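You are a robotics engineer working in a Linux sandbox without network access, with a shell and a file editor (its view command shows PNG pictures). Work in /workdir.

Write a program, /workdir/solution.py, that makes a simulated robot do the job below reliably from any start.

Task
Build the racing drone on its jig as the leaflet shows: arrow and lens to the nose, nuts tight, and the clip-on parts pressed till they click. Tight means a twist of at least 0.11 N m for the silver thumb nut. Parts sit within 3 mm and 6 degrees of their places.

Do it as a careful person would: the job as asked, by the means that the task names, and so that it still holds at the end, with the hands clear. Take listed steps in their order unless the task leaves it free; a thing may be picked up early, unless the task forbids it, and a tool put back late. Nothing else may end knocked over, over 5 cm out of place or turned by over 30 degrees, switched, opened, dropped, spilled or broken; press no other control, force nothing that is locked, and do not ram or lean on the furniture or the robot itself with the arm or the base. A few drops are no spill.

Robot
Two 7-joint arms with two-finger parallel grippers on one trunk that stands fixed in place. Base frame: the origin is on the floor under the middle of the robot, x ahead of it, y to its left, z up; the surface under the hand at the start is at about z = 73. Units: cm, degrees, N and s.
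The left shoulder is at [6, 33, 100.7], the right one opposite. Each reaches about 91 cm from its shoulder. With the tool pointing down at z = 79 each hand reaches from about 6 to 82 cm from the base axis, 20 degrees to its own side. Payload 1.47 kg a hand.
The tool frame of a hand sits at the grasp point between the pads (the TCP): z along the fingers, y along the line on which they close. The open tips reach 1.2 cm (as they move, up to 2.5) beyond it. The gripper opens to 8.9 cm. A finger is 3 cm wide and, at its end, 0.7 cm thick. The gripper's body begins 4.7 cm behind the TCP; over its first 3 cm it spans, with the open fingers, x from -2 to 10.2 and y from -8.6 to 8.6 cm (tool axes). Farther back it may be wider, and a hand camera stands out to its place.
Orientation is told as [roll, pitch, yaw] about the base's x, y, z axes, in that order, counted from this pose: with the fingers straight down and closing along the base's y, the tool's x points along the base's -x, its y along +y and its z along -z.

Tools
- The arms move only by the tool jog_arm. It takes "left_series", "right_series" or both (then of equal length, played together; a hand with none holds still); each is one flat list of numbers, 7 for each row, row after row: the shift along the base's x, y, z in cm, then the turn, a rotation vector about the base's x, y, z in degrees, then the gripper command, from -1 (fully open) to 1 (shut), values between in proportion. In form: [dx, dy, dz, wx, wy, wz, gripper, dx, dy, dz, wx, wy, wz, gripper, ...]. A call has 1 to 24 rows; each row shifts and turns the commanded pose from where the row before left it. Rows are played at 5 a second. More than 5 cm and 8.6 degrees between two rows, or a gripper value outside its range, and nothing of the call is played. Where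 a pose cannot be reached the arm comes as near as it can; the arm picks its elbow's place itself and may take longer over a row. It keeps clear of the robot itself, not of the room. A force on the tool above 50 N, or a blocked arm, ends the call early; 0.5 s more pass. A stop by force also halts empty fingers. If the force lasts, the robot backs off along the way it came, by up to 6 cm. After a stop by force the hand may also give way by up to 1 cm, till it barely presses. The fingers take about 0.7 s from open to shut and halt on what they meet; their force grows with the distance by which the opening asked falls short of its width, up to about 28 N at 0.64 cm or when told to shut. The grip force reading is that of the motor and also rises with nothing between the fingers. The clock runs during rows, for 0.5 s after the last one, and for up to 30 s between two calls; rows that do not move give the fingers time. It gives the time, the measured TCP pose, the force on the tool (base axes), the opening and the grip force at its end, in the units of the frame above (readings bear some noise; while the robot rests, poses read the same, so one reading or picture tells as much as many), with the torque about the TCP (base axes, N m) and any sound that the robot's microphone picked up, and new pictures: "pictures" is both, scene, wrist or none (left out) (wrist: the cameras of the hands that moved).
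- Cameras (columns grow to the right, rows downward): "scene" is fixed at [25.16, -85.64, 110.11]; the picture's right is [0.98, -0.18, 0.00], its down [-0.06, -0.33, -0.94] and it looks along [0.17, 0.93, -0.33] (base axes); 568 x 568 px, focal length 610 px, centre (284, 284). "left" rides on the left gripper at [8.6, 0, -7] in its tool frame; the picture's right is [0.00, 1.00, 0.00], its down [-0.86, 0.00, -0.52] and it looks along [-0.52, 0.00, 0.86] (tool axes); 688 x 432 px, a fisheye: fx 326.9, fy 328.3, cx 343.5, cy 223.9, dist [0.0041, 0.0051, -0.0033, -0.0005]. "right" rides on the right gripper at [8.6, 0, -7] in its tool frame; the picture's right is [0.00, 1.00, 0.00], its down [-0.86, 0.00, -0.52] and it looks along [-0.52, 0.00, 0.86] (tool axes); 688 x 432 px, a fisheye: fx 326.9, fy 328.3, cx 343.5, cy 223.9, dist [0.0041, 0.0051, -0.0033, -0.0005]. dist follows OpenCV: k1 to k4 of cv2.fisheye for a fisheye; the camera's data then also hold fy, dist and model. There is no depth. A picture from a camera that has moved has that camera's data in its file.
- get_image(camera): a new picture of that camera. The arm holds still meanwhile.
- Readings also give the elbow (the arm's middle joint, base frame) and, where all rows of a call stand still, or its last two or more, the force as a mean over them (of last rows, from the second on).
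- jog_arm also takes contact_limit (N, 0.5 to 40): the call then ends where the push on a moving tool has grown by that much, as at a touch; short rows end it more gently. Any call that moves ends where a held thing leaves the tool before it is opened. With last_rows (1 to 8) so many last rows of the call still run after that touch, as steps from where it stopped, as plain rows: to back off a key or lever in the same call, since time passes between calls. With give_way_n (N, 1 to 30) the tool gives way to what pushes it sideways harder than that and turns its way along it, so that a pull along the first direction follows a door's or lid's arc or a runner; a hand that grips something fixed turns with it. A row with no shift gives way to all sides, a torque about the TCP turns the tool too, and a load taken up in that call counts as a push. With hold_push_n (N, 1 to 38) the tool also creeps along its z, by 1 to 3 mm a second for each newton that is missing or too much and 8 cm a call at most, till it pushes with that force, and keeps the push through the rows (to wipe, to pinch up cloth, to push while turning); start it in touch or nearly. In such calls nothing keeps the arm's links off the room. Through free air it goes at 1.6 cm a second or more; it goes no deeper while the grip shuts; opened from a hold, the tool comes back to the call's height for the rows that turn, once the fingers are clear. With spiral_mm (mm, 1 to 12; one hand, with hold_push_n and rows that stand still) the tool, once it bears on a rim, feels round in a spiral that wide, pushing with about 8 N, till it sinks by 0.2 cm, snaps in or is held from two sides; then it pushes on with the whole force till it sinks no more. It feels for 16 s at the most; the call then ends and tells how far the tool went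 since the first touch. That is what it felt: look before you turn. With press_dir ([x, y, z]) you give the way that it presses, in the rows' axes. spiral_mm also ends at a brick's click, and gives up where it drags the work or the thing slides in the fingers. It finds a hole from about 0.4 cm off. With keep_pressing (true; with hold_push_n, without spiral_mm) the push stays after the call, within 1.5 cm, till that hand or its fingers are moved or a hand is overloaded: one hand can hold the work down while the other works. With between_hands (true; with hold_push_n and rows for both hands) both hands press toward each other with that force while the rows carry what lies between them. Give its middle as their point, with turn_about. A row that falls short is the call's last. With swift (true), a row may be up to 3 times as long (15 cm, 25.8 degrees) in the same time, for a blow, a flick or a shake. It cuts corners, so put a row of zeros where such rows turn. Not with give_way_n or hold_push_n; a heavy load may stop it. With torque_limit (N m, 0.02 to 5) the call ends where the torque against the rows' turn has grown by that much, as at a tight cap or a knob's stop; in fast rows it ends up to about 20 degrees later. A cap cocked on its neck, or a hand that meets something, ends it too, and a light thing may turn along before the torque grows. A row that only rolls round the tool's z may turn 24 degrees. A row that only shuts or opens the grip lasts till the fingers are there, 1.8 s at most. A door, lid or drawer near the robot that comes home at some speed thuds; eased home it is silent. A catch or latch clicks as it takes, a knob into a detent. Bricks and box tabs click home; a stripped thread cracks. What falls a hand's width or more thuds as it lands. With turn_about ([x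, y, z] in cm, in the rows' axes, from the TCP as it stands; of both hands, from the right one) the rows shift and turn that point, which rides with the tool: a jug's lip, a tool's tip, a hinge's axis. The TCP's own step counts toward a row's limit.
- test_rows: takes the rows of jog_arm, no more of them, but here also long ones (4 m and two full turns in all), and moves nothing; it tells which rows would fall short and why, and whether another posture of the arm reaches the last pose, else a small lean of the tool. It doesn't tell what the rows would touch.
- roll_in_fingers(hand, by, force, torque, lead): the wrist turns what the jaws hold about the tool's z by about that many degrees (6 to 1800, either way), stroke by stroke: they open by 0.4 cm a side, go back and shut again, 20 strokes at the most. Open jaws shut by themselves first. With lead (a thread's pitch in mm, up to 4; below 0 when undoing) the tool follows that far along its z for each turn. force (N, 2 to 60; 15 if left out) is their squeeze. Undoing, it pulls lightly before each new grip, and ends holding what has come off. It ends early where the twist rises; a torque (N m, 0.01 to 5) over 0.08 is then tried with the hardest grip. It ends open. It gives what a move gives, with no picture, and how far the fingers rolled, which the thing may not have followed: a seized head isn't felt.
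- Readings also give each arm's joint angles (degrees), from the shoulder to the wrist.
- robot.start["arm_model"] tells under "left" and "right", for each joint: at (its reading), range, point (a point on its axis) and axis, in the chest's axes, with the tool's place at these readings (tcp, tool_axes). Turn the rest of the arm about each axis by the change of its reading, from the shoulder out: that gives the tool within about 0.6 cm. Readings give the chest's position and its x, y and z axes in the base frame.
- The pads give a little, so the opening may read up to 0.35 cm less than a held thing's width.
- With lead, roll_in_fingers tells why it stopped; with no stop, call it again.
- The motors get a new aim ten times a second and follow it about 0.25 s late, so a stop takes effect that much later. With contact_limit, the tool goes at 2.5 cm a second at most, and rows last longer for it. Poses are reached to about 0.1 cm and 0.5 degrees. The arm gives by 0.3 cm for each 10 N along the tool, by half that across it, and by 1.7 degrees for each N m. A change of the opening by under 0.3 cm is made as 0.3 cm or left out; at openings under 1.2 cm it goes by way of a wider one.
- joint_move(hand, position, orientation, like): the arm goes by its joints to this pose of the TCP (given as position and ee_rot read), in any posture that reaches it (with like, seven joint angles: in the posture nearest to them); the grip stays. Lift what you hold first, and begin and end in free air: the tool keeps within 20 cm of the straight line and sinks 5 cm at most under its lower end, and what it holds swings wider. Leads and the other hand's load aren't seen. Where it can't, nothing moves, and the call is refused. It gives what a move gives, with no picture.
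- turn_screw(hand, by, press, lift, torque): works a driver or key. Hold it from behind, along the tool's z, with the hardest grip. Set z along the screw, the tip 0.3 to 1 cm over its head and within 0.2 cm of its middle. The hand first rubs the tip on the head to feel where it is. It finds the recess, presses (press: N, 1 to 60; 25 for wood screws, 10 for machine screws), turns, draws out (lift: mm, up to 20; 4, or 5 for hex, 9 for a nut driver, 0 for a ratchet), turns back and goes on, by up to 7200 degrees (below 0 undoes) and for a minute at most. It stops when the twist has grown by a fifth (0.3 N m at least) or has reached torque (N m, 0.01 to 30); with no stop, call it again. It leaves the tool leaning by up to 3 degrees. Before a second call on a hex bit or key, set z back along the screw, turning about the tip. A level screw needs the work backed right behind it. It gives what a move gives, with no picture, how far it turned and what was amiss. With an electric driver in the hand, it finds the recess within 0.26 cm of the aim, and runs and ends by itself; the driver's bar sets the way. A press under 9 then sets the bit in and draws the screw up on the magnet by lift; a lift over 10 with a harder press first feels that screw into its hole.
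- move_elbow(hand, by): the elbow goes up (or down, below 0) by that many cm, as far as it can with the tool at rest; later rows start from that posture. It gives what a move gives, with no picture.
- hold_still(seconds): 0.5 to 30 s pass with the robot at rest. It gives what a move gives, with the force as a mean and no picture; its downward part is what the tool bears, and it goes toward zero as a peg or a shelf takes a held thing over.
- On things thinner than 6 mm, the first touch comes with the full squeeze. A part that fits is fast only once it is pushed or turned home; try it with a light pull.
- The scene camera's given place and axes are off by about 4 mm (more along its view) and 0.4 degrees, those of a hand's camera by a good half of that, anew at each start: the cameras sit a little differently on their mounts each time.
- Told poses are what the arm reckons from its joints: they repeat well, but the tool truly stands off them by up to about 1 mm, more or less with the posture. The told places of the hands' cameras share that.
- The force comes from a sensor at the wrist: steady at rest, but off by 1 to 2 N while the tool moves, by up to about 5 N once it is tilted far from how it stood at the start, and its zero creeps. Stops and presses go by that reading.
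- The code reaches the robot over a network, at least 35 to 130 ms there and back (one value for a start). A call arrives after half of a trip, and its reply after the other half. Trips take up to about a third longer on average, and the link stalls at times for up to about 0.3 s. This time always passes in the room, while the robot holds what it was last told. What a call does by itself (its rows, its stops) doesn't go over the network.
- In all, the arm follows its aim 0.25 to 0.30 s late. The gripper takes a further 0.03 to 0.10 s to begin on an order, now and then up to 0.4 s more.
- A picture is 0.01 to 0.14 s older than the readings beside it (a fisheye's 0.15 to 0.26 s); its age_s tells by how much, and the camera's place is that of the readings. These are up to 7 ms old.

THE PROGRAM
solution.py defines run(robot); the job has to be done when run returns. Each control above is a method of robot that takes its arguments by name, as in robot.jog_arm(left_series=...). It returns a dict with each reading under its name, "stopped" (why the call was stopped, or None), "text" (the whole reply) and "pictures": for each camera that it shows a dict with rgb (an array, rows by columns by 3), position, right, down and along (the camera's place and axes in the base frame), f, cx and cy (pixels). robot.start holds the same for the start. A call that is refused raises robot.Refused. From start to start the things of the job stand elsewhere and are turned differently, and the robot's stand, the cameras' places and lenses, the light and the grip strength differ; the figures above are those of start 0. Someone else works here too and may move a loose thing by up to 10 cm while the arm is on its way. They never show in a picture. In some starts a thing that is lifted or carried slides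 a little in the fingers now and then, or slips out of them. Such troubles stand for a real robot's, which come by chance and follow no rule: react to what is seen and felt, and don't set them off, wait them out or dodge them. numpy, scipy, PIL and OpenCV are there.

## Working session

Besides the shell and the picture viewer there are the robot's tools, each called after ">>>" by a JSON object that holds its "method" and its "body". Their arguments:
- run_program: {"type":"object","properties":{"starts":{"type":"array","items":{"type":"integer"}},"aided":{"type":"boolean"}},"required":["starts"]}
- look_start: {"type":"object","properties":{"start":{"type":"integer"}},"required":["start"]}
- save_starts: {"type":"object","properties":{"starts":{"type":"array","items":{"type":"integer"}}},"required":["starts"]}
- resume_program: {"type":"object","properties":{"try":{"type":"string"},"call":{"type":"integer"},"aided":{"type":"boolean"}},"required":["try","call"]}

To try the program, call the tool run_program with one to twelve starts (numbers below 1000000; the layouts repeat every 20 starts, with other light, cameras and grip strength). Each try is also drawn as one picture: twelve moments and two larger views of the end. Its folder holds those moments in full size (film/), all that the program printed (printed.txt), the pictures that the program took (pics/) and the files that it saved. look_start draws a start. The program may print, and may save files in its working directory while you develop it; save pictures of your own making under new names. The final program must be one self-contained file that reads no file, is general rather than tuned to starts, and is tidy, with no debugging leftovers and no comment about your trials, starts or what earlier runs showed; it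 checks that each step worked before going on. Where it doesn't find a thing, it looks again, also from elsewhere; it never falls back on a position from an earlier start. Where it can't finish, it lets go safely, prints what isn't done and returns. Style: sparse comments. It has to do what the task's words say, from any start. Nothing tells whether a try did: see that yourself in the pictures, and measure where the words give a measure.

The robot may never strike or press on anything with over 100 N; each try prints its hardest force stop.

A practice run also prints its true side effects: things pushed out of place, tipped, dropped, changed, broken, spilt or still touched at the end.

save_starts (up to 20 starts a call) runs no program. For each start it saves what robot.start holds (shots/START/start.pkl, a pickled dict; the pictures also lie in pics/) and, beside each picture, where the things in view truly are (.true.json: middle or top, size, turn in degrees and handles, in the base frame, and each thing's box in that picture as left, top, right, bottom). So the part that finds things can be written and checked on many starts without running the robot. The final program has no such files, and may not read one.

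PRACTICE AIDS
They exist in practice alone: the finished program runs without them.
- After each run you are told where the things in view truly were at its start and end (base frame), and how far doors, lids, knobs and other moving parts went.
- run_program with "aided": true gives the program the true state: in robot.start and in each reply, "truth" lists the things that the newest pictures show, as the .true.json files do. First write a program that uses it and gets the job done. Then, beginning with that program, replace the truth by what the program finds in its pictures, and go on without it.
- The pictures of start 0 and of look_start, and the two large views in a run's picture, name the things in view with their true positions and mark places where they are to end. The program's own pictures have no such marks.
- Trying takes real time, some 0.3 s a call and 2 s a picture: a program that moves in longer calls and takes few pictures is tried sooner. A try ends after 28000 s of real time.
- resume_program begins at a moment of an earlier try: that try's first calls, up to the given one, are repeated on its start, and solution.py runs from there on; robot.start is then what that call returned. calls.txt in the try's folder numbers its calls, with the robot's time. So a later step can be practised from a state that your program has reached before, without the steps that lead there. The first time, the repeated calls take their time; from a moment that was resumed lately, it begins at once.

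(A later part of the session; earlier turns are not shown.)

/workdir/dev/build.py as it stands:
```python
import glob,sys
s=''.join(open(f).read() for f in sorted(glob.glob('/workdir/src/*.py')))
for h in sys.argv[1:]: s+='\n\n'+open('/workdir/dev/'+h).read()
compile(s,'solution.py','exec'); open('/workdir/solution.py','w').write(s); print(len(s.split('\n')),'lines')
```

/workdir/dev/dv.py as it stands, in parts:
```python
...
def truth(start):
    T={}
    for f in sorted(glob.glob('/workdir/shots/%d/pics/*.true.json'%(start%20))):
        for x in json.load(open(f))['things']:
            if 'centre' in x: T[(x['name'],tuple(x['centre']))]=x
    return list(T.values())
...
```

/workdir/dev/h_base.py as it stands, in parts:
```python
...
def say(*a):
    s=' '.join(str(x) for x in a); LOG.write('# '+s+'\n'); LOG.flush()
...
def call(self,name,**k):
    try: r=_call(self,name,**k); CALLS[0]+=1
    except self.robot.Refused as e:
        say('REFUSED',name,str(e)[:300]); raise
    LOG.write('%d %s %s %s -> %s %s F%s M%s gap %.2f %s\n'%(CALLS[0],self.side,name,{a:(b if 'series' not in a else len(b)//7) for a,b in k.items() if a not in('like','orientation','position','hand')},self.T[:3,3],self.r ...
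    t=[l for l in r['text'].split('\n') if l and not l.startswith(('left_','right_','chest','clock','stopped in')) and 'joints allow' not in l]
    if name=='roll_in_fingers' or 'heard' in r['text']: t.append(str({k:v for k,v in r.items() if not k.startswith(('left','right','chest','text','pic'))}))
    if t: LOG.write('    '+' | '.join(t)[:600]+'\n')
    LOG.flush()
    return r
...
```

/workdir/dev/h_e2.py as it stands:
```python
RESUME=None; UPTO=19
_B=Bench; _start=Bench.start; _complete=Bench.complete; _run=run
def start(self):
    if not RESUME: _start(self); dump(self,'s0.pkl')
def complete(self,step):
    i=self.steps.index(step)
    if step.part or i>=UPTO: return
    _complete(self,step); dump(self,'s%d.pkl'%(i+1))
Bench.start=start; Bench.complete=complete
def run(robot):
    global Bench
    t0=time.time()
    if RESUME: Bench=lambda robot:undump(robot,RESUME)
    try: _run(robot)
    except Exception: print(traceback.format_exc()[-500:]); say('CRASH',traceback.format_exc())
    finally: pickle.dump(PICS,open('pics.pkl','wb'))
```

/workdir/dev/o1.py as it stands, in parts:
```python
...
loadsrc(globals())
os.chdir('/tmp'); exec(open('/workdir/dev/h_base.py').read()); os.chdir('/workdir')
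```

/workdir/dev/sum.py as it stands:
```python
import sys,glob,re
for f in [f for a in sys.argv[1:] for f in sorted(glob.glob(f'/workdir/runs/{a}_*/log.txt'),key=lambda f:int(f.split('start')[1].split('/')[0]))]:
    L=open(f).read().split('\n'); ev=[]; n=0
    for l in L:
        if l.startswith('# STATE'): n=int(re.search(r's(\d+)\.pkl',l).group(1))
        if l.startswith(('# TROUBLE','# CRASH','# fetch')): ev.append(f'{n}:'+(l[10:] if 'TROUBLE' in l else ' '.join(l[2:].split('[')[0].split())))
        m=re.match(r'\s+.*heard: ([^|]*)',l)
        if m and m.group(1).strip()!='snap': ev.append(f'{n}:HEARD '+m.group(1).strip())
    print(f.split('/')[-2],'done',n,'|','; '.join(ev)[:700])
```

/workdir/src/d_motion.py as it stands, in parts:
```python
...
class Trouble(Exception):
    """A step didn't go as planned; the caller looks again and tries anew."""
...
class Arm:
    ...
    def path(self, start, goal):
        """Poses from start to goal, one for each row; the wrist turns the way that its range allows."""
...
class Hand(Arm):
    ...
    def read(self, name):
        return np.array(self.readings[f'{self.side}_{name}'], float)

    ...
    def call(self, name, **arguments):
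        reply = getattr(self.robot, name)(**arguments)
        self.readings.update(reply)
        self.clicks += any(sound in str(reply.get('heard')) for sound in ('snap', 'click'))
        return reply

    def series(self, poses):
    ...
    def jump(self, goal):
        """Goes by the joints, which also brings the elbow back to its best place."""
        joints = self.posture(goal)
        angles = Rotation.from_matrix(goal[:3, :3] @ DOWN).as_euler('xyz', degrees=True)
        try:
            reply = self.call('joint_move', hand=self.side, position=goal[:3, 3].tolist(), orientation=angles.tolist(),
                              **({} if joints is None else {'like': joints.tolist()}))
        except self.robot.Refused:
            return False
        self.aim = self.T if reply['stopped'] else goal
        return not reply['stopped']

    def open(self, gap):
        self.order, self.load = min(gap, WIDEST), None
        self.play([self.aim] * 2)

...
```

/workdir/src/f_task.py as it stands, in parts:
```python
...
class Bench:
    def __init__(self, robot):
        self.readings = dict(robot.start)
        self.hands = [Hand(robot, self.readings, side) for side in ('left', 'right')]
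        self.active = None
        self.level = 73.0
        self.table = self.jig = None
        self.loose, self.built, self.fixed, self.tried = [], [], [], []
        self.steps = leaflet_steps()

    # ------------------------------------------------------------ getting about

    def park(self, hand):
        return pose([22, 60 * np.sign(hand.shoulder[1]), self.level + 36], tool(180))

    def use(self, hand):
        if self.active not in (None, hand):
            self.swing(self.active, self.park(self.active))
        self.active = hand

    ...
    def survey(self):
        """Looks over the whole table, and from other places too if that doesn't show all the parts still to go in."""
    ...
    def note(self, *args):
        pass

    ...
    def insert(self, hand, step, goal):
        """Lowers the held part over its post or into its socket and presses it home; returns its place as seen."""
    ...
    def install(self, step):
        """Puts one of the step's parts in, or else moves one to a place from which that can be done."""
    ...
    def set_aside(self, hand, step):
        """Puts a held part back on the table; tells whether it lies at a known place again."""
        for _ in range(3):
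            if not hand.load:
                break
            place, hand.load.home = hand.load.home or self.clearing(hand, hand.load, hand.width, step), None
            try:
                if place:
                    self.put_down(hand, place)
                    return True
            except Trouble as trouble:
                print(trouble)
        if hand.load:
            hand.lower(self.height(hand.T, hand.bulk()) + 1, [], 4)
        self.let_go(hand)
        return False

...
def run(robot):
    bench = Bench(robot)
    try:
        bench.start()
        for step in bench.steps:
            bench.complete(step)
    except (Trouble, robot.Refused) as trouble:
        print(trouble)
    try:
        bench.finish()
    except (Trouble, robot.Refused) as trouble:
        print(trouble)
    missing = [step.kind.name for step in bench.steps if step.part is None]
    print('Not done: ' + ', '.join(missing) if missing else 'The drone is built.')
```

```bash
cd /workdir && python - <<'EOF'
def sub(f,a,b,n=1):
    s=open(f).read(); assert s.count(a)>=1,(f,a); assert n==0 or s.count(a)==n,(f,a,s.count(a)); open(f,'w').write(s.replace(a,b))
f='src/d_motion.py'
sub(f,'''        reply = getattr(self.robot, name)(**arguments)
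''','''        try:
            reply = getattr(self.robot, name)(**arguments)
        except self.robot.Refused as refusal:
            raise Trouble(f'{name} was refused: {refusal}') from refusal
''')
sub(f,'''                              **({} if joints is None else {'like': joints.tolist()}))
        except self.robot.Refused:
''','''                              **({} if joints is None else {'like': joints.tolist()}))
        except Trouble:
''')
f='src/f_task.py'
sub(f,'''        self.tried = []
        for _ in range(14):
            try:
                self.install(step)
            except Trouble as trouble:
                print(trouble)
                self.note('TROUBLE', trouble)
                if not self.set_aside(self.active, step):
                    self.survey()
            if step.part:
                return
''','''        self.tried, troubles = [], Counter()
        for _ in range(16):
            try:
                self.install(step)
            except Trouble as trouble:
                print(trouble)
                self.note('TROUBLE', trouble)
                troubles[str(trouble)] += 1
                known = self.set_aside(self.active, step)
                if troubles[str(trouble)] > 4:
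                    break
                if not known:
                    self.survey()
            if step.part:
                return
''')
sub(f,"except (Trouble, robot.Refused) as trouble:","except Trouble as trouble:",2)
sub('dev/h_base.py',"except self.robot.Refused as e:","except Trouble as e:")
EOF
ls -d runs/007_* | tr '\n' ' '; cat dev/s5.py | head -30; python - <<'EOF'
import sys; sys.path.insert(0,'/workdir/dev')
from dv import *
for x in truth(9): print(x)
EOF
```

```text
runs/007_start1 runs/007_start11 runs/007_start13 runs/007_start15 runs/007_start18 runs/007_start2 runs/007_start5 runs/007_start6 runs/007_start8 runs/007_start9 from dv import *; loadsrc(globals(),'abc'); V=mkV(globals())
ims=[]
for st in sys.argv[2:]:
    ps=pickle.load(open('/workdir/runs/%s_start%s/pics.pkl'%(sys.argv[1],st),'rb')); t=time.time()
    vs=[V(p) for p in ps if p['tag']=='survey']; f=sightings(vs,73.,[JIG,*KIT])
    jig=[x for x in f if x.kind is JIG][0]; tb=Table(vs,73.,jig.T)
    th=tb.sort_out(f,KIT,[jig]); extra=tb.sort_out(f,{k:1 for k in KIT},[jig]+th)
    err=[]
    for x in truth(int(st)):
        c=np.array(x['centre']); ks=[a for a in th if a.kind.name.split()[-1] in x['name'] and (a.kind.name.split()[0] in x['name'])]
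        d=[norm((carry(a.T,(a.kind.shape.corners.min(0)+a.kind.shape.corners.max(0))/2)-c)[:2]) for a in ks]
        if (not d or min(d)>1.0) and 'prop' not in x['name']: err.append('%s@%s %.1f'%(x['name'].split()[-1],c[:2].round(),min(d or [99])))
    F=lambda L:', '.join('%s %.2f'%(a.kind.name,a.score) for a in L)
    print(st,len(th),'jig %.2f'%jig.score,'| low',F(th[-3:]),'| extra',F(extra[:2]),'|',err,round(time.time()-t,1))
    P=Plan(vs,73.,np.array([58.,4]),76,.4); im=np.uint8(np.clip(sum(w[...,None]*sample(v.rgb,uv) for v,uv,w in P.source(0.)),0,255)).copy()
    px=lambda p:tb.cells(np.asarray(p))[...,::-1].copy()
    cv2.polylines(im,[px(tb.rim)],True,(0,255,0)); cv2.polylines(im,[cv2.convexHull(px(tb.leaflet.corners))],True,(255,0,0))
    for a in th+[jig]:
        for s in a.kind.shape.solids: cv2.polylines(im,[cv2.convexHull(px(carry(a.T,s[2])))],True,(0,255,255))
    ims.append(im[::-1,::-1][80:310])
save('/workdir/view/a.png',sheet(ims,4))
{'name': 'red motor arm', 'centre': [52.1, 32.4, 74.5], 'size': [11.3, 2.8, 3.1], 'yaw': 69.0, 'tilt': 0, 'foot_top_z': [73.0, 76.1]}
{'name': 'blue motor arm', 'centre': [46.7, -8.4, 74.5], 'size': [11.3, 2.8, 3.1], 'yaw': -109.0, 'tilt': 0, 'foot_top_z': [73.0, 76.1], 'box': [204, 330, 222, 380]}
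{'name': 'red motor arm', 'centre': [47.8, 5.7, 74.5], 'size': [11.3, 2.8, 3.1], 'yaw': 55.0, 'tilt': 0, 'foot_top_z': [73.0, 76.1], 'box': [189, 277, 219, 323]}
{'name': 'blue motor arm', 'centre': [53.6, -12.3, 74.5], 'size': [11.3, 2.8, 3.1], 'yaw': -87.0, 'tilt': 0, 'foot_top_z': [73.0, 76.1], 'box': [246, 336, 278, 385]}
{'name': 'gold clamp plate', 'centre': [73.0, 29.0, 74.3], 'size': [6.8, 6.8, 0.3], 'yaw': -93.0, 'tilt': 0, 'foot_top_z': [74.2, 74.5], 'box': [270, 204, 306, 224]}
{'name': 'green speed board', 'centre': [60.7, 26.8, 73.4], 'size': [4.1, 4.1, 0.8], 'yaw': 65.0, 'tilt': 0, 'foot_top_z': [73.0, 73.8], 'box': [229, 225, 249, 238]}
{'name': 'purple flight board', 'centre': [80.8, 21.4, 73.4], 'size': [4.1, 4.1, 0.8], 'yaw': 92.0, 'tilt': 0, 'foot_top_z': [73.0, 73.8], 'box': [320, 221, 343, 235]}
{'name': 'drone top deck', 'centre': [71.4, -10.5, 74.7], 'size': [6.8, 8.4, 3.5], 'yaw': -88.0, 'tilt': 0, 'foot_top_z': [73.0, 76.5], 'box': [327, 302, 378, 346]}
{'name': 'orange camera pod', 'centre': [54.7, 21.8, 74.3], 'size': [2.6, 3.0, 2.7], 'yaw': 8.0, 'tilt': 0, 'foot_top_z': [73.0, 75.7], 'box': [210, 235, 225, 252]}
{'name': 'green antenna mount', 'centre': [43.3, 31.2, 73.9], 'size': [1.8, 1.8, 6.0], 'yaw': 52.0, 'tilt': 92, 'foot_top_z': [72.8, 74.9], 'box': [147, 224, 168, 244]}
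{'name': 'silver thumb nut', 'centre': [63.3, -7.6, 73.6], 'size': [1.8, 1.8, 1.3], 'yaw': -67.0, 'tilt': 0, 'foot_top_z': [73.0, 74.3], 'box': [299, 322, 309, 332]}
{'name': 'silver thumb nut', 'centre': [59.4, -15.8, 73.6], 'size': [1.8, 1.8, 1.3], 'yaw': 159.0, 'tilt': 0, 'foot_top_z': [73.0, 74.3], 'box': [295, 358, 306, 370]}
{'name': 'silver thumb nut', 'centre': [61.7, -22.7, 73.6], 'size': [1.8, 1.8, 1.3], 'yaw': 49.0, 'tilt': 0, 'foot_top_z': [73.0, 74.3], 'box': [323, 384, 334, 397]}
{'name': 'silver thumb nut', 'centre': [79.8, 1.4, 73.6], 'size': [1.8, 1.8, 1.3], 'yaw': -75.0, 'tilt': 0, 'foot_top_z': [73.0, 74.3], 'box': [361, 275, 370, 284]}
{'name': 'yellow clip-in battery', 'centre': [80.0, 10.8, 74.6], 'size': [2.9, 7.4, 3.2], 'yaw': 99.0, 'tilt': 0, 'foot_top_z': [73.0, 76.2], 'box': [329, 236, 366, 264]}
{'name': 'red quick-release propeller', 'centre': [53.3, 49.8, 73.8], 'size': [11.4, 10.6, 1.6], 'yaw': -83.0, 'tilt': 0, 'foot_top_z': [73.0, 74.6]}
```

```bash
cd /workdir && python - <<'EOF'
s=open('dev/h_e2.py').read()
s=s.replace("finally: pickle.dump","finally:\n        import resource; say('RSS',resource.getrusage(resource.RUSAGE_SELF).ru_maxrss//1024,'cpu %.0f'%time.process_time()); pickle.dump")
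open('dev/h_e2.py','w').write(s)
EOF
python dev/build.py h_base.py h_e2.py && python -m pyflakes solution.py | head; df -h /workdir | tail -1
```

```text
1794 lines
/dev/vda        252G  4.8G   77G   6% /
python3.13: No module named pyflakes
```

>>> {"method": "run_program", "body": {"starts": [6,7,8,9,11,13,14,15]}}

```text
start 6: the program ran to its end; ended at 1474 s after 521 calls; force stops 0; side effects: none; picture: runs/019_start6/film.png
truly, at the start (base frame, cm): red motor arm middle [45.7, 20.5, 74.5], turned -176.0 degrees; blue motor arm middle [26.7, -14.5, 74.5], turned 70.0 degrees; red motor arm middle [33.4, 25.5, 74.5], turned 54.0 degrees; blue motor arm middle [35.3, -18.3, 74.5], turned -71.0 degrees; gold clamp plate middle [57.2, 29.1, 74.3], turned -76.0 degrees; green speed board middle [25.2, 18.3, 73.4], turned 180.0 degrees; purple flight board middle [59.3, 13.5, 73.4], turned 87.0 degrees; drone top deck middle [51.0, -16.6, 74.7], turned 78.0 degrees; orange camera pod middle [26.5, 7.7, 74.3], turned 49.0 degrees; green antenna mount middle [45.1, -9.2, 73.9], turned 175.0 degrees; silver thumb nut middle [28.0, 0.6, 73.6], turned 143.0 degrees; silver thumb nut middle [67.6, -18.6, 73.6], turned -13.0 degrees; silver thumb nut middle [31.8, 13.6, 73.6], turned -127.0 degrees; silver thumb nut middle [66.3, -14.5, 73.6], turned -141.0 degrees; yellow clip-in battery middle [56.8, -6.4, 74.6], turned -120.0 degrees; red quick-release propeller middle [29.8, 41.1, 73.8], turned -98.0 degrees
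truly, at the end (base frame, cm): red motor arm middle [48.4, 3.0, 76.2], turned -45.0 degrees; blue motor arm middle [48.4, 13.0, 76.2], turned 46.0 degrees; red motor arm middle [38.3, 12.8, 76.2], turned 138.0 degrees; blue motor arm middle [38.5, 3.0, 76.2], turned -135.0 degrees; gold clamp plate middle [43.4, 8.0, 75.4], turned -90.0 degrees; drone top deck middle [43.5, 8.0, 77.3], turned 90.0 degrees; orange camera pod middle [37.1, 8.0, 76.1], turned -90.0 degrees; green antenna mount middle [49.3, 8.0, 77.7], turned -89.0 degrees; silver thumb nut middle [46.2, 5.3, 79.3], turned 135.0 degrees; silver thumb nut middle [46.2, 10.7, 79.3], turned -13.0 degrees; silver thumb nut middle [40.8, 5.3, 79.3], turned -174.0 degrees; silver thumb nut middle [40.8, 10.7, 79.3], turned -124.0 degrees; yellow clip-in battery middle [43.5, 8.0, 80.3], turned -90.0 degrees; red quick-release propeller middle [50.7, 0.9, 77.9], turned -155.0 degrees; blue quick-release propeller middle [36.3, 0.6, 77.9], turned 86.0 degrees; red quick-release propeller middle [35.6, 16.7, 77.9], turned 146.0 degrees
the flight board is no longer where it was
The drone is built.

start 7: the program ran to its end; ended at 768 s after 481 calls; force stops 0; side effects: none; picture: runs/019_start7/film.png
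truly, at the start (base frame, cm): red motor arm middle [30.0, 30.9, 74.5], turned -108.0 degrees; blue motor arm middle [29.8, -3.5, 74.5], turned -81.0 degrees; red motor arm middle [39.2, 27.9, 74.5], turned -117.0 degrees; blue motor arm middle [43.2, -7.1, 74.5], turned -180.0 degrees; gold clamp plate middle [54.2, 26.0, 74.3], turned -89.0 degrees; green speed board middle [64.6, 22.9, 73.4], turned 68.0 degrees; purple flight board middle [63.9, 1.5, 73.4], turned 23.0 degrees; drone top deck middle [39.1, -15.1, 74.7], turned -161.0 degrees; orange camera pod middle [30.1, 17.5, 74.3], turned 97.0 degrees; green antenna mount middle [53.4, -3.4, 73.9], turned -6.0 degrees; silver thumb nut middle [58.2, -11.6, 73.6], turned -36.0 degrees; silver thumb nut middle [64.9, -20.8, 73.6], turned -96.0 degrees; silver thumb nut middle [66.5, -15.7, 73.6], turned 53.0 degrees; silver thumb nut middle [63.0, -7.0, 73.6], turned -156.0 degrees; yellow clip-in battery middle [53.5, 38.5, 74.6], turned 161.0 degrees; red quick-release propeller middle [33.2, 49.6, 73.8], turned -179.0 degrees
truly, at the end (base frame, cm): red motor arm middle [43.5, 13.0, 76.2], turned 135.0 degrees; blue motor arm middle [53.5, 13.0, 76.2], turned 45.0 degrees; red motor arm middle [53.5, 3.0, 76.2], turned -45.0 degrees; blue motor arm middle [43.6, 3.0, 76.2], turned -135.0 degrees; gold clamp plate middle [48.5, 7.9, 75.4], turned -90.0 degrees; green speed board middle [48.6, 7.9, 76.0], turned 90.0 degrees; purple flight board middle [48.6, 7.9, 76.8], turned -90.0 degrees; drone top deck middle [39.1, -15.1, 74.7], turned -161.0 degrees; orange camera pod middle [30.1, 17.5, 74.3], turned 97.0 degrees; green antenna mount middle [53.4, -3.4, 73.9], turned -6.0 degrees; silver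 thumb nut middle [58.2, -11.6, 73.6], turned -36.0 degrees; silver thumb nut middle [64.9, -20.8, 73.6], turned -96.0 degrees; silver thumb nut middle [66.5, -15.7, 73.6], turned 53.0 degrees; silver thumb nut middle [63.0, -7.0, 73.6], turned -156.0 degrees; yellow clip-in battery middle [53.5, 38.5, 74.6], turned 161.0 degrees; red quick-release propeller middle [33.2, 49.6, 73.8], turned -179.0 degrees
the grip on the speed board is amiss
the flight board is no longer where it was
the flight board is no longer where it was
the flight board is no longer where it was
the flight board is no longer where it was
the fingers met something
the fingers met something
the fingers met something
the fingers met something
the fingers met something
the antenna could not be put in
Not done: antenna, camera pod, deck, nut, nut, nut, nut, battery, blue propeller, red propeller, blue propeller, red propeller

start 8: the program ran to its end; ended at 1658 s after 624 calls; force stops 0; side effects: none; picture: runs/019_start8/film.png
truly, at the start (base frame, cm): red motor arm middle [25.9, 31.4, 74.5], turned 86.0 degrees; blue motor arm middle [24.0, -4.6, 74.5], turned 81.0 degrees; red motor arm middle [37.5, 31.7, 74.5], turned 113.0 degrees; blue motor arm middle [31.0, -16.9, 74.5], turned -88.0 degrees; gold clamp plate middle [56.0, 26.5, 74.3], turned -78.0 degrees; green speed board middle [60.8, 16.0, 73.4], turned -85.0 degrees; purple flight board middle [46.8, 29.3, 73.4], turned -146.0 degrees; drone top deck middle [65.7, -16.4, 74.7], turned -129.0 degrees; orange camera pod middle [40.3, -7.2, 74.3], turned 144.0 degrees; green antenna mount middle [25.1, 21.0, 73.9], turned 59.0 degrees; silver thumb nut middle [56.4, -0.6, 73.6], turned -32.0 degrees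; silver thumb nut middle [48.9, 22.9, 73.6], turned -112.0 degrees; silver thumb nut middle [26.5, -15.5, 73.6], turned -65.0 degrees; silver thumb nut middle [50.5, -6.7, 73.6], turned -53.0 degrees; yellow clip-in battery middle [28.1, 6.5, 74.6], turned -86.0 degrees; red quick-release propeller middle [34.4, 46.8, 73.8], turned 139.0 degrees
truly, at the end (base frame, cm): red motor arm middle [38.4, 12.9, 76.2], turned 137.0 degrees; blue motor arm middle [48.4, 13.0, 76.2], turned 45.0 degrees; red motor arm middle [48.5, 3.0, 76.2], turned -45.0 degrees; blue motor arm middle [38.4, 3.2, 76.2], turned -136.0 degrees; gold clamp plate middle [43.5, 8.0, 75.4], turned -90.0 degrees; green speed board middle [43.5, 8.0, 76.0], turned 90.0 degrees; purple flight board middle [43.5, 8.0, 76.8], turned -90.0 degrees; drone top deck middle [43.5, 8.0, 77.3], turned -90.0 degrees; orange camera pod middle [37.2, 8.1, 76.1], turned -90.0 degrees; green antenna mount middle [49.3, 8.0, 77.7], turned -89.0 degrees; silver thumb nut middle [40.8, 5.3, 79.3], turned -82.0 degrees; silver thumb nut middle [46.2, 5.3, 79.3], turned -176.0 degrees; silver thumb nut middle [40.8, 10.7, 79.3], turned -80.0 degrees; silver thumb nut middle [46.2, 10.7, 79.3], turned -55.0 degrees; yellow clip-in battery middle [43.5, 8.0, 80.3], turned -90.0 degrees; red quick-release propeller middle [52.6, 0.3, 77.9], turned 86.0 degrees
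the red arm slipped out of the fingers
the antenna won't go on
the battery has slid in the fingers
The drone is built.

start 9: the program ran to its end; ended at 2414 s after 816 calls; force stops 0; side effects: none; picture: runs/019_start9/film.png
truly, at the start (base frame, cm): red motor arm middle [52.1, 32.4, 74.5], turned 69.0 degrees; blue motor arm middle [46.7, -8.4, 74.5], turned -109.0 degrees; red motor arm middle [47.8, 5.7, 74.5], turned 55.0 degrees; blue motor arm middle [53.6, -12.3, 74.5], turned -87.0 degrees; gold clamp plate middle [73.0, 29.0, 74.3], turned -93.0 degrees; green speed board middle [60.7, 26.8, 73.4], turned 65.0 degrees; purple flight board middle [80.8, 21.4, 73.4], turned 92.0 degrees; drone top deck middle [71.4, -10.5, 74.7], turned -88.0 degrees; orange camera pod middle [54.7, 21.8, 74.3], turned 8.0 degrees; green antenna mount middle [43.3, 31.2, 73.9], turned 52.0 degrees; silver thumb nut middle [63.3, -7.6, 73.6], turned -67.0 degrees; silver thumb nut middle [59.4, -15.8, 73.6], turned 159.0 degrees; silver thumb nut middle [61.7, -22.7, 73.6], turned 49.0 degrees; silver thumb nut middle [79.8, 1.4, 73.6], turned -75.0 degrees; yellow clip-in battery middle [80.0, 10.8, 74.6], turned 99.0 degrees; red quick-release propeller middle [53.3, 49.8, 73.8], turned -83.0 degrees
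truly, at the end (base frame, cm): red motor arm middle [58.4, 12.9, 76.2], turned 138.0 degrees; blue motor arm middle [68.4, 13.1, 76.2], turned 47.0 degrees; red motor arm middle [68.6, 3.1, 76.2], turned -43.0 degrees; blue motor arm middle [58.5, 3.1, 76.2], turned -135.0 degrees; gold clamp plate middle [63.5, 8.0, 75.4], turned -90.0 degrees; green speed board middle [63.6, 8.1, 76.0], turned 90.0 degrees; purple flight board middle [63.6, 8.1, 76.8], turned -90.0 degrees; drone top deck middle [63.6, 8.1, 77.3], turned 90.0 degrees; orange camera pod middle [57.2, 8.1, 76.1], turned -90.0 degrees; green antenna mount middle [69.3, 8.1, 77.7], turned 90.0 degrees; silver thumb nut middle [60.8, 5.4, 79.3], turned -100.0 degrees; silver thumb nut middle [66.2, 5.4, 79.3], turned -89.0 degrees; yellow clip-in battery middle [63.6, 8.1, 80.3], turned 90.0 degrees; red quick-release propeller middle [53.3, 49.8, 73.8], turned -83.0 degrees; blue quick-release propeller middle [55.2, -0.8, 77.9], turned -62.0 degrees; red quick-release propeller middle [48.3, -10.5, 73.8], turned -140.0 degrees
the red arm slipped out of the fingers
the antenna won't go on
the nut slipped out of the fingers
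the red propeller could not be put in
Not done: red propeller, blue propeller, red propeller

start 11: the program ran to its end; ended at 1600 s after 558 calls; force stops 0; side effects: none; picture: runs/019_start11/film.png
truly, at the start (base frame, cm): red motor arm middle [25.2, 15.9, 74.5], turned 103.0 degrees; blue motor arm middle [30.3, -18.8, 74.5], turned -91.0 degrees; red motor arm middle [33.1, 16.7, 74.5], turned 93.0 degrees; blue motor arm middle [43.5, -20.1, 74.5], turned 55.0 degrees; gold clamp plate middle [51.7, 21.9, 74.3], turned -73.0 degrees; green speed board middle [59.9, 0.2, 73.4], turned 154.0 degrees; purple flight board middle [42.9, 21.7, 73.4], turned -99.0 degrees; drone top deck middle [27.5, -6.2, 74.7], turned -79.0 degrees; orange camera pod middle [24.0, -25.2, 74.3], turned -13.0 degrees; green antenna mount middle [59.3, -11.2, 73.9], turned -80.0 degrees; silver thumb nut middle [56.1, -24.2, 73.6], turned 83.0 degrees; silver thumb nut middle [46.2, -46.8, 73.6], turned -92.0 degrees; silver thumb nut middle [39.4, -34.4, 73.6], turned 51.0 degrees; silver thumb nut middle [50.9, -17.6, 73.6], turned -121.0 degrees; yellow clip-in battery middle [59.0, 9.6, 74.6], turned -100.0 degrees; red quick-release propeller middle [37.5, 35.5, 73.8], turned -101.0 degrees
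truly, at the end (base frame, cm): red motor arm middle [38.5, 3.0, 76.2], turned 135.0 degrees; blue motor arm middle [38.6, -7.0, 76.2], turned -134.0 degrees; red motor arm middle [48.5, -6.9, 76.2], turned -45.0 degrees; blue motor arm middle [48.3, 3.1, 76.2], turned 47.0 degrees; gold clamp plate middle [43.5, -2.0, 75.4], turned -90.0 degrees; green speed board middle [43.5, -2.0, 76.0], turned 90.0 degrees; purple flight board middle [43.5, -2.0, 76.8], turned -90.0 degrees; drone top deck middle [43.4, -1.9, 77.3], turned -90.0 degrees; orange camera pod middle [37.1, -2.0, 76.1], turned -90.0 degrees; green antenna mount middle [49.3, -2.0, 77.7], turned -90.0 degrees; silver thumb nut middle [46.2, -4.7, 79.3], turned 77.0 degrees; silver thumb nut middle [40.8, 0.7, 79.3], turned -87.0 degrees; silver thumb nut middle [46.2, 0.7, 79.3], turned 49.0 degrees; silver thumb nut middle [40.8, -4.7, 79.3], turned -126.0 degrees; yellow clip-in battery middle [43.4, -1.9, 80.3], turned -90.0 degrees; red quick-release propeller middle [50.8, -9.0, 77.9], turned -155.0 degrees
the antenna has slid in the fingers
something is in the way on the table
something is in the way on the table
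something is in the way on the table
the antenna won't go on
The drone is built.

start 13: the program ran to its end; ended at 725 s after 461 calls; force stops 0; side effects: none; picture: runs/019_start13/film.png
truly, at the start (base frame, cm): red motor arm middle [30.4, 35.0, 74.5], turned 67.0 degrees; blue motor arm middle [31.6, -5.7, 74.5], turned -82.0 degrees; red motor arm middle [47.8, 31.5, 74.5], turned 74.0 degrees; blue motor arm middle [38.8, -8.0, 74.5], turned -88.0 degrees; gold clamp plate middle [59.6, 36.2, 74.3], turned -95.0 degrees; green speed board middle [28.4, 10.5, 73.4], turned -18.0 degrees; purple flight board middle [62.7, 23.7, 73.4], turned -81.0 degrees; drone top deck middle [54.5, -3.2, 74.7], turned -72.0 degrees; orange camera pod middle [37.7, 5.3, 74.3], turned 79.0 degrees; green antenna mount middle [28.6, 5.1, 73.9], turned -128.0 degrees; silver thumb nut middle [65.9, -3.7, 73.6], turned -176.0 degrees; silver thumb nut middle [44.1, -0.5, 73.6], turned 67.0 degrees; silver thumb nut middle [44.6, -6.6, 73.6], turned -128.0 degrees; silver thumb nut middle [65.5, 1.4, 73.6], turned -74.0 degrees; yellow clip-in battery middle [31.3, 23.9, 74.6], turned 50.0 degrees; red quick-release propeller middle [46.5, 55.6, 73.8], turned -114.0 degrees
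truly, at the end (base frame, cm): red motor arm middle [43.5, 18.0, 76.2], turned 135.0 degrees; blue motor arm middle [53.5, 17.9, 76.2], turned 45.0 degrees; red motor arm middle [53.5, 8.0, 76.2], turned -45.0 degrees; blue motor arm middle [43.5, 8.0, 76.2], turned -135.0 degrees; gold clamp plate middle [48.5, 13.0, 75.4], turned -90.0 degrees; green speed board middle [48.5, 13.0, 76.0], turned 90.0 degrees; purple flight board middle [48.5, 13.0, 76.8], turned -90.0 degrees; drone top deck middle [54.5, -3.2, 74.7], turned -72.0 degrees; orange camera pod middle [37.6, 5.3, 74.3], turned 79.0 degrees; green antenna mount middle [54.3, 13.0, 77.7], turned 91.0 degrees; silver thumb nut middle [65.9, -3.7, 73.6], turned -176.0 degrees; silver thumb nut middle [44.1, -0.5, 73.6], turned 67.0 degrees; silver thumb nut middle [44.6, -6.6, 73.6], turned -128.0 degrees; silver thumb nut middle [65.5, 1.4, 73.6], turned -74.0 degrees; yellow clip-in battery middle [31.3, 23.9, 74.6], turned 50.0 degrees; red quick-release propeller middle [46.5, 55.6, 73.8], turned -114.0 degrees
the grip on the red arm is amiss
the grip on the flight board is amiss
the camera pod is no longer where it was
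the camera pod is no longer where it was
the camera pod is no longer where it was
the camera pod is no longer where it was
the fingers met something
the fingers met something
the fingers met something
the camera pod is no longer where it was
the camera pod could not be put in
Not done: camera pod, deck, nut, nut, nut, nut, battery, blue propeller, red propeller, blue propeller, red propeller

start 14: the program ran to its end; ended at 1412 s after 459 calls; force stops 0; side effects: none; picture: runs/019_start14/film.png
truly, at the start (base frame, cm): red motor arm middle [29.6, 25.4, 74.5], turned -91.0 degrees; blue motor arm middle [24.2, -11.5, 74.5], turned 99.0 degrees; red motor arm middle [38.9, 26.6, 74.5], turned 147.0 degrees; blue motor arm middle [33.7, -12.8, 74.5], turned -90.0 degrees; gold clamp plate middle [50.3, 31.5, 74.3], turned -89.0 degrees; green speed board middle [53.4, 22.7, 73.4], turned -160.0 degrees; purple flight board middle [27.1, 9.2, 73.4], turned 119.0 degrees; drone top deck middle [50.3, -16.2, 74.7], turned -4.0 degrees; orange camera pod middle [25.8, -2.1, 74.3], turned -94.0 degrees; green antenna mount middle [40.0, -20.9, 73.9], turned -39.0 degrees; silver thumb nut middle [43.2, -10.6, 73.6], turned 66.0 degrees; silver thumb nut middle [45.7, 19.8, 73.6], turned -9.0 degrees; silver thumb nut middle [54.5, -6.6, 73.6], turned 77.0 degrees; silver thumb nut middle [30.6, 2.6, 73.6], turned 136.0 degrees; yellow clip-in battery middle [57.6, 14.4, 74.6], turned 14.0 degrees; red quick-release propeller middle [36.5, 42.6, 73.8], turned -126.0 degrees
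truly, at the end (base frame, cm): red motor arm middle [38.5, 13.0, 76.2], turned 136.0 degrees; blue motor arm middle [48.4, 13.1, 76.2], turned 45.0 degrees; red motor arm middle [48.5, 3.1, 76.2], turned -45.0 degrees; blue motor arm middle [38.4, 3.1, 76.2], turned -136.0 degrees; gold clamp plate middle [43.5, 8.0, 75.4], turned -90.0 degrees; drone top deck middle [43.5, 8.0, 77.3], turned -90.0 degrees; orange camera pod middle [37.1, 8.0, 76.1], turned -90.0 degrees; green antenna mount middle [49.3, 8.1, 77.7], turned -178.0 degrees; silver thumb nut middle [40.7, 10.7, 79.3], turned 52.0 degrees; silver thumb nut middle [40.8, 5.3, 79.3], turned -68.0 degrees; silver thumb nut middle [46.1, 10.7, 79.3], turned 76.0 degrees; silver thumb nut middle [46.2, 5.3, 79.3], turned 61.0 degrees; yellow clip-in battery middle [43.5, 8.0, 80.3], turned 90.0 degrees; red quick-release propeller middle [51.4, 1.3, 77.9], turned 174.0 degrees; blue quick-release propeller middle [36.2, -0.2, 77.9], turned 24.0 degrees; red quick-release propeller middle [34.5, 15.2, 77.9], turned -64.0 degrees
The drone is built.

start 15: the program ran to its end; ended at 2176 s after 666 calls; force stops 0; side effects: none; picture: runs/019_start15/film.png
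truly, at the start (base frame, cm): red motor arm middle [43.9, 25.2, 74.5], turned -86.0 degrees; blue motor arm middle [45.1, -4.4, 74.5], turned 72.0 degrees; red motor arm middle [58.6, 30.9, 74.5], turned -139.0 degrees; blue motor arm middle [48.0, -17.9, 74.5], turned 139.0 degrees; gold clamp plate middle [72.7, 31.0, 74.3], turned -70.0 degrees; green speed board middle [63.6, 39.7, 73.4], turned 14.0 degrees; purple flight board middle [66.3, 50.9, 73.4], turned -38.0 degrees; drone top deck middle [66.7, -11.6, 74.7], turned 78.0 degrees; orange camera pod middle [55.6, 21.9, 74.3], turned 113.0 degrees; green antenna mount middle [48.3, 15.9, 73.9], turned -157.0 degrees; silver thumb nut middle [82.8, -18.2, 73.6], turned 130.0 degrees; silver thumb nut middle [46.3, 4.7, 73.6], turned 104.0 degrees; silver thumb nut middle [70.4, -24.5, 73.6], turned -62.0 degrees; silver thumb nut middle [67.9, -4.2, 73.6], turned 168.0 degrees; yellow clip-in battery middle [70.9, 20.9, 74.6], turned 94.0 degrees; red quick-release propeller middle [51.3, 54.1, 73.8], turned 46.0 degrees
truly, at the end (base frame, cm): red motor arm middle [58.5, 12.9, 76.2], turned 135.0 degrees; blue motor arm middle [58.5, 3.0, 76.2], turned -134.0 degrees; red motor arm middle [68.4, 3.0, 76.2], turned -45.0 degrees; blue motor arm middle [68.4, 13.1, 76.2], turned 46.0 degrees; gold clamp plate middle [63.4, 8.0, 75.4], turned -90.0 degrees; green speed board middle [63.5, 8.0, 76.0], turned -90.0 degrees; purple flight board middle [63.5, 8.0, 76.8], turned -90.0 degrees; drone top deck middle [63.5, 8.0, 77.3], turned -90.0 degrees; orange camera pod middle [57.2, 8.0, 76.1], turned -90.0 degrees; green antenna mount middle [69.3, 8.0, 77.7], turned 89.0 degrees; silver thumb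 nut middle [66.2, 10.7, 79.3], turned 39.0 degrees; silver thumb nut middle [66.2, 5.3, 79.3], turned 69.0 degrees; silver thumb nut middle [60.8, 10.7, 79.3], turned -79.0 degrees; yellow clip-in battery middle [63.5, 8.0, 80.3], turned 90.0 degrees; red quick-release propeller middle [51.3, 54.1, 73.8], turned 46.0 degrees; blue quick-release propeller middle [56.3, 0.6, 77.9], turned 85.0 degrees
the flight board is no longer where it was
the red propeller could not be put in
Not done: red propeller, blue propeller, red propeller
```

```bash
cd /workdir; python dev/sum.py 019; grep RSS runs/019_*/log.txt; grep -n -B12 "TROUBLE the fingers met" runs/019_start7/log.txt | cut -c1-200 | head -34
```

```text
019_start6 done 19 | 6:fetch flight board left -10; 6:the flight board is no longer where it was; 7:fetch antenna right 0; 13:fetch nut right 20
019_start7 done 7 | 5:the grip on the speed board is amiss; 6:the flight board is no longer where it was; 6:the flight board is no longer where it was; 6:the flight board is no longer where it was; 6:the flight board is no longer where it was; 7:fetch antenna right 0; 7:the fingers met something; 7:fetch antenna left 0; 7:the fingers met something; 7:fetch antenna right -10; 7:the fingers met something; 7:fetch antenna right 0; 7:the fingers met something; 7:fetch antenna left 0; 7:the fingers met something
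019_start8 done 19 | 3:fetch red arm right 0; 3:the red arm slipped out of the fingers; 3:fetch red arm right 0; 7:the antenna won't go on; 14:the battery has slid in the fingers
019_start9 done 16 | 3:the red arm slipped out of the fingers; 6:fetch flight board left 20; 7:the antenna won't go on; 9:fetch deck right 0; 11:fetch nut left 32; 12:fetch nut right 0; 12:the nut slipped out of the fingers; 14:fetch battery left 20; 16:fetch red propeller left 0; 16:fetch red propeller left 0; 16:fetch red propeller left 0; 16:fetch red propeller left 0; 16:fetch red propeller left 0; 16:fetch red propeller left 0; 16:fetch red propeller left 0; 16:fetch red propeller left 0; 16:fetch red propeller left 0; 16:fetch red propeller left 0; 16:fetch red propeller left 0; 16:fetch red propeller right 0; 16:fetch red propeller right 0; 16:fetch red propeller right 0; 16:fetch red propeller right 0; 1
019_start11 done 19 | 7:fetch antenna right 0; 7:the antenna has slid in the fingers; 7:the antenna won't go on
019_start13 done 8 | 1:the grip on the red arm is amiss; 6:the grip on the flight board is amiss; 8:the camera pod is no longer where it was; 8:the camera pod is no longer where it was; 8:the camera pod is no longer where it was; 8:the camera pod is no longer where it was; 8:the fingers met something; 8:the fingers met something; 8:the fingers met something; 8:the camera pod is no longer where it was
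019_start14 done 19 | 
019_start15 done 16 | 6:the flight board is no longer where it was; 9:fetch deck right 0; 12:fetch nut right -20; 16:fetch red propeller left 32; 16:fetch red propeller left 0; 16:fetch red propeller left 0; 16:fetch red propeller left 0; 16:fetch red propeller left 0; 16:fetch red propeller left 0; 16:fetch red propeller left 0; 16:fetch red propeller left 0; 16:fetch red propeller left 0; 16:fetch red propeller left 0; 16:fetch red propeller left 0; 16:fetch red propeller right 0; 16:fetch red propeller left 0; 16:fetch red propeller right 0; 16:fetch red propeller left 0; 16:fetch red propeller right 0
runs/019_start11/log.txt:# RSS 372 cpu 31
runs/019_start13/log.txt:# RSS 541 cpu 60
runs/019_start14/log.txt:# RSS 323 cpu 25
runs/019_start15/log.txt:# RSS 362 cpu 1211
runs/019_start6/log.txt:# RSS 358 cpu 33
runs/019_start7/log.txt:# RSS 601 cpu 75
runs/019_start8/log.txt:# RSS 518 cpu 46
runs/019_start9/log.txt:# RSS 575 cpu 1450
534-326 pic 103
535-# check sup 0.66/324 [-0.09  0.09 -0.12 -0.07 -0.42 -0.01]
536-# STATE s7.pkl call 326
537-# fetch antenna right 0 [53.63 -3.33 73.  ] [33.42  4.8  73.  ] 180.0
538-327 left jog_arm {'left_series': 2} -> [48.47  7.92 88.22] [ -0.1  -0.4 -89.8] F[-0.3  0.5  0. ] M[-0.07 -0.06  0.  ] gap 8.87 
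539-328 left joint_move {} -> [ 22.01  59.99 108.97] [  0.    0.  179.9] F[-0.4  0.8  0.3] M[-0.11 -0.06  0.  ] gap 8.87 
540-329 right joint_move {} -> [51.62 -3.18 88.31] [ -0.1  -0.1 174. ] F[-0.4  0.  -0.1] M[ 0.   -0.03 -0.01] gap 8.87 
541-330 pic 104
542-# spot antenna score 0.57 sup 0.68 [53.42 -3.31 72.99] -5.4
543-331 right jog_arm {'right_series': 5} -> [51.48 -3.1  79.74] [  0.    0.1 174.6] F[ 0.   0.5 -0.1] M[-0.09  0.03  0.01] gap 2.79 
544-332 right jog_arm {'right_series': 14, 'contact_limit': 3} -> [51.47 -3.06 75.91] [  0.    0.  174.6] F[-0.2 -0.4  0.3] M[0.01 0.01 0.  ] gap 2.75 stopped in row 11 (right hand): TOUCH
545-# touch 0.41 [ 0.03 -0.07 -0.41  0.    0.    0.03]
546:# TROUBLE the fingers met something
--
578-  refine camera pod 0.80 sup 0.87 [29.58 17.49 73.  ] 5.9
579-  refine battery 0.61 sup 0.71 [53.42 38.55 73.  ] 70.8
580-  refine antenna 0.53 sup 0.73 [53.46 -3.25 73.  ] -6.7
581-# survey 12 of 12 8
582-# fetch antenna left 0 [53.46 -3.25 73.  ] [33.42 -4.8  73.  ] 180.0
583-355 right joint_move {} -> [ 22.02 -60.02 109.02] [  0.    0.1 179.9] F[-0.1  0.  -0.2] M[-0.02  0.    0.  ] gap 8.84 
584-356 left joint_move {} -> [51.45 -2.94 88.2 ] [  0.   -0.1 173.4] F[-0.4  0.4  0.2] M[-0.05 -0.07  0.01] gap 8.87 
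585-357 pic 113
586-# spot antenna score 0.51 sup 0.60 [53.34 -3.27 72.99] -6.1
587-358 left jog_arm {'left_series': 5} -> [51.34 -3.06 79.68] [  0.   -0.1 173.9] F[-0.2  0.3  0.1] M[-0.04 -0.04  0.01] gap 2.75 
588-359 left jog_arm {'left_series': 14, 'contact_limit': 3} -> [51.4  -3.11 75.9 ] [  0.   -0.1 173.9] F[-0.4  0.8  0.9] M[-0.07 -0.05  0.02] gap 2.75 stopped in row 11 (left hand): TOUCH
589-# touch 0.40 [ 0.06  0.05 -0.4  -0.   -0.1  -0.03]
590:# TROUBLE the fingers met something
--
642-  refine camera pod 0.80 sup 0.88 [29.47 17.47 73.  ] 5.6
643-  refine battery 0.74 sup 0.71 [53.56 38.49 73.  ] 71.4
644-  refine antenna 0.46 sup 0.81 [53.23 -3.32 73.  ] -3.6
645-# survey 12 of 12 18
646-# fetch antenna right -10 [53.23 -3.32 73.  ] [33.42  4.8  73.  ] 180.0
647-402 left joint_move {} -> [ 21.98  60.02 109.04] [  -0.1    0.2 -179.8] F[-0.4  0.4  0.1] M[-0.05 -0.06  0.  ] gap 8.87 
```

```bash
cd /workdir && grep -n "^# \|pic " runs/019_start7/log.txt | sed -n '/STATE s5/,/STATE s7/p' | grep -v "refine" | cut -c1-170 | grep -v -P "^\d+:\d+ pic" | head -50; echo; grep -n "^# " runs/019_start13/log.txt | sed -n '/STATE s8/,$p' | cut -c1-170 | head -50
```

```text
271:# STATE s5.pkl call 171
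272:# step speed board left 0
276:# spot speed board score 1.01 sup 0.54 [64.55 22.87 73.  ] 157.8
279:# touch 0.02 [ 0.02 -0.04 -0.02 -0.1   0.   -0.27]
282:# grip gap 0.00 [ 0.02 -0.03  0.08  0.1   0.1  -0.27]
283:# TROUBLE the grip on the speed board is amiss
319:# survey 14 of 14 8
320:# step speed board left 0
324:# spot speed board score 0.98 sup 0.58 [64.32 17.71 72.99] 154.1
327:# touch -0.00 [-0.02 -0.07  0.   -0.1   0.   -0.12]
330:# grip gap 4.08 [ 0.08  0.02  0.03 -0.    0.1  -0.12]
332:# load sup 0.64/263 [-0.1  -0.09 -0.   -0.15  0.19 -0.04] sup 0.58/262 [-0.06 -0.1   0.09 -0.15  4.79 -0.03]
335:# load sup 0.60/266 [-0.03 -0.01  0.01 -0.    0.17  0.1 ] sup 0.67/260 [-0.03 -0.    0.09 -0.01  3.51 -0.12]
336:# jig sup 0.75/522 [-0.04  0.04 -0.02 -0.02  0.03  0.09]
338:# aligned [-0.05  0.05  2.45  0.18 -0.09 -0.22]
340:# lowered [-0.04  0.03  0.07  0.18 -0.09 -0.22] [0.  0.2 0.2]
345:# check sup 0.51/355 [-0.04 -0.04 -0.15  0.49 -0.08 -0.19]
346:# STATE s6.pkl call 215
347:# step flight board left 0
351:# spot flight board score 1.02 sup 0.29 [63.72  1.37 73.  ] -55.3
352:# TROUBLE the flight board is no longer where it was
386:# survey 13 of 13 8
387:# step flight board left 0
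391:# spot flight board score 1.02 sup 0.30 [63.82  1.46 73.  ] -55.5
392:# TROUBLE the flight board is no longer where it was
426:# survey 13 of 13 8
427:# step flight board left 0
431:# spot flight board score 1.02 sup 0.29 [63.78  1.38 73.  ] -55.8
432:# TROUBLE the flight board is no longer where it was
466:# survey 13 of 13 8
467:# step flight board left 0
471:# spot flight board score 1.00 sup 0.28 [63.62  1.38 73.  ] -54.7
472:# TROUBLE the flight board is no longer where it was
506:# survey 13 of 13 8
507:# step flight board left 0
511:# spot flight board score 1.01 sup 0.66 [63.96  1.57 73.  ] -67.2
514:# touch 0.03 [-0.02 -0.07 -0.03 -0.   -0.2  -0.03]
517:# grip gap 4.11 [-0.05 -0.02  0.05 -0.2   0.1  -0.03]
519:# load sup 0.66/259 [ 0.13 -0.05  0.03 -0.05  0.29  0.6 ] sup 0.72/256 [ 0.07 -0.05  0.12  0.11  1.    0.23]
523:# load sup 0.66/259 [ 0.01  0.    0.    0.12 -0.12 -0.18] sup 0.67/259 [-0.02 -0.    0.03  0.2  -0.51 -0.18]
524:# jig sup 0.67/520 [0.05 0.02 0.02 0.01 0.03 0.  ]
528:# aligned [-0.03 -0.02  1.68  0.12  0.1   0.01]
530:# lowered [-0.09  0.03  0.04  0.02  0.1   0.01] [-0.3  0.6  0.9]
535:# check sup 0.66/324 [-0.09  0.09 -0.12 -0.07 -0.42 -0.01]
536:# STATE s7.pkl call 326

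450:# STATE s8.pkl call 265
451:# step camera pod right 0
456:# spot camera pod score 0.66 sup 0.21 [36.81  5.4  73.03] 82.3
457:# TROUBLE the camera pod is no longer where it was
490:# survey 11 of 11 8
491:# step camera pod right 0
494:# spot camera pod score 0.65 sup 0.24 [36.82  5.41 73.03] 84.8
495:# TROUBLE the camera pod is no longer where it was
528:# survey 11 of 11 8
529:# step camera pod right 0
532:# spot camera pod score 0.63 sup 0.29 [36.89  5.77 73.03] 84.0
533:# TROUBLE the camera pod is no longer where it was
566:# survey 11 of 11 8
567:# step camera pod right 0
570:# spot camera pod score 0.63 sup 0.26 [36.82  5.36 73.03] 84.1
571:# TROUBLE the camera pod is no longer where it was
604:# survey 11 of 11 8
605:# step camera pod right 0
608:# spot camera pod score 0.58 sup 0.81 [37.08  5.51 73.03] -9.4
611:# touch 0.38 [-0.01  0.01 -0.38 -0.    0.2   0.07]
612:# TROUBLE the fingers met something
617:# REFUSED joint_move joint_move was refused: it found no way there; nothing moved
648:# survey 11 of 11 8
649:# step camera pod right 0
652:# spot camera pod score 0.74 sup 0.71 [36.91  5.36 73.03] -10.4
655:# touch 0.38 [ 0.03  0.03 -0.38  0.1   0.2   0.13]
656:# TROUBLE the fingers met something
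690:# survey 11 of 11 8
691:# step camera pod left 0
695:# spot camera pod score 0.60 sup 0.64 [37.19  5.38 73.03] -16.2
698:# touch 0.39 [-0.05  0.03 -0.39  0.1  -0.   -0.23]
699:# TROUBLE the fingers met something
732:# survey 11 of 11 8
733:# step camera pod right 0
736:# spot camera pod score 0.65 sup 0.29 [36.83  5.71 73.03] 84.2
737:# TROUBLE the camera pod is no longer where it was
745:# RSS 541 cpu 60
```

```bash
cd /workdir && for s in 7 13; do grep -n -B7 "TROUBLE the grip on" runs/019_start$s/log.txt | cut -c1-190; done; for s in 6 15; do grep -n -B4 -A0 "TROUBLE the flight" runs/019_start$s/log.txt | cut -c1-190; done
```

```text
276-# spot speed board score 1.01 sup 0.54 [64.55 22.87 73.  ] 157.8
277-175 left jog_arm {'left_series': 5} -> [64.5  22.86 79.47] [ 0.1 -0.1 68.1] F[0.  0.1 0.3] M[-0.01 -0.01  0.  ] gap 5.07 
278-176 left jog_arm {'left_series': 14, 'contact_limit': 3} -> [64.58 22.84 75.29] [ 0.1  0.  68.1] F[-0.1  0.2  0.8] M[-0.03 -0.01  0.  ] gap 5.07 stopped in row 13 (left hand): TOUCH
279-# touch 0.02 [ 0.02 -0.04 -0.02 -0.1   0.   -0.27]
280-177 left jog_arm {'left_series': 2} -> [64.56 22.83 75.35] [ 0.1 -0.1 68.1] F[0.  0.  0.2] M[-0.01  0.    0.  ] gap 5.07 
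281-178 left jog_arm {'left_series': 2} -> [64.54 22.86 75.43] [ 0.   0.  67.8] F[-0.6  0.4  1.3] M[-0.04  0.02 -0.01] gap 0.00 
282-# grip gap 0.00 [ 0.02 -0.03  0.08  0.1   0.1  -0.27]
283:# TROUBLE the grip on the speed board is amiss
136-# spot red arm score 1.02 sup 0.78 [46.9  28.33 73.03] 73.6
137-80 left jog_arm {'left_series': 5} -> [47.87 31.7  79.79] [-0.1 -0.2 73.8] F[-0.1 -0.3  0. ] M[ 0.05 -0.01  0.01] gap 2.45 
138-81 left jog_arm {'left_series': 14, 'contact_limit': 3} -> [47.86 31.66 75.54] [-0.1 -0.2 73.7] F[-0.2 -0.2  0.1] M[ 0.04 -0.02  0.01] gap 2.45 stopped in row 12 (left hand): TOUCH
139-# touch -0.01 [ 0.03  0.02  0.01  0.1  -0.2  -0.07]
140-82 left jog_arm {'left_series': 2} -> [47.86 31.66 75.54] [-0.1 -0.2 73.7] F[-0.3  0.   0.1] M[ 0.02 -0.03  0.  ] gap 2.45 
141-83 left jog_arm {'left_series': 2} -> [47.86 31.66 75.53] [-0.1 -0.2 73.7] F[-0.4 -0.4 -0.1] M[ 0.06 -0.05  0.01] gap 0.00 
142-# grip gap 0.00 [ 0.03 -0.01  0.05  0.1   0.2  -0.07]
143:# TROUBLE the grip on the red arm is amiss
--
335-198 left jog_arm {'left_series': 14, 'contact_limit': 3} -> [62.67 23.77 75.3 ] [  -0.1    0.1 -161.4] F[-0.5  0.2  0.3] M[-0.02 -0.05  0.01] gap 5.08 stopped in row 12 (left hand): TOUC
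336-# touch -0.01 [0.   0.02 0.01 0.1  0.1  0.11]
337-199 left jog_arm {'left_series': 2} -> [62.69 23.77 75.4 ] [  -0.2    0.1 -161.4] F[-0.2  0.   0.1] M[-0.01 -0.03  0.01] gap 5.08 
338-200 left jog_arm {'left_series': 2} -> [62.64 23.8  75.48] [  -0.1    0.1 -161.4] F[-0.2 -0.1  0.2] M[ 0.02 -0.03  0.  ] gap 4.09 
339-# grip gap 4.09 [ 0.03 -0.01  0.04  0.2  -0.1   0.11]
340-201 pic 55
341-# load sup 0.20/243 [-0.04  0.02 -0.    0.06  0.02 -0.12] sup 0.63/245 [-0.62  0.02  0.01  0.07  1.61 -0.1 ]
342:# TROUBLE the grip on the flight board is amiss
297-180 left jog_arm {'left_series': 2} -> [49.21 24.41 88.66] [  0.  -10.4 -90. ] F[ 0.1  0.2 -0.6] M[-0.03  0.02  0.  ] gap 8.87 
298-181 left joint_move {} -> [49.18 23.99 88.32] [ 0.   0.2 89.9] F[ 0.1  0.  -0.1] M[-0.01  0.02  0.01] gap 8.87 
299-182 pic 46
300-# spot flight board score 1.00 sup 0.17 [49.23 24.43 73.08] -150.4
301:# TROUBLE the flight board is no longer where it was
273-161 left jog_arm {'left_series': 2} -> [63.35  7.96 88.34] [ 0.1 -0.2 90. ] F[ 0.6 -0.4 -0.2] M[ 0.05  0.08 -0.01] gap 8.84 
274-162 left joint_move {} -> [66.23 50.86 88.28] [   0.    -0.1 -128.7] F[0.5 0.1 0.7] M[-0.02  0.07 -0.02] gap 8.84 
275-163 pic 44
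276-# spot flight board score 1.00 sup 0.22 [66.12 51.22 73.03] -112.9
277:# TROUBLE the flight board is no longer where it was
```

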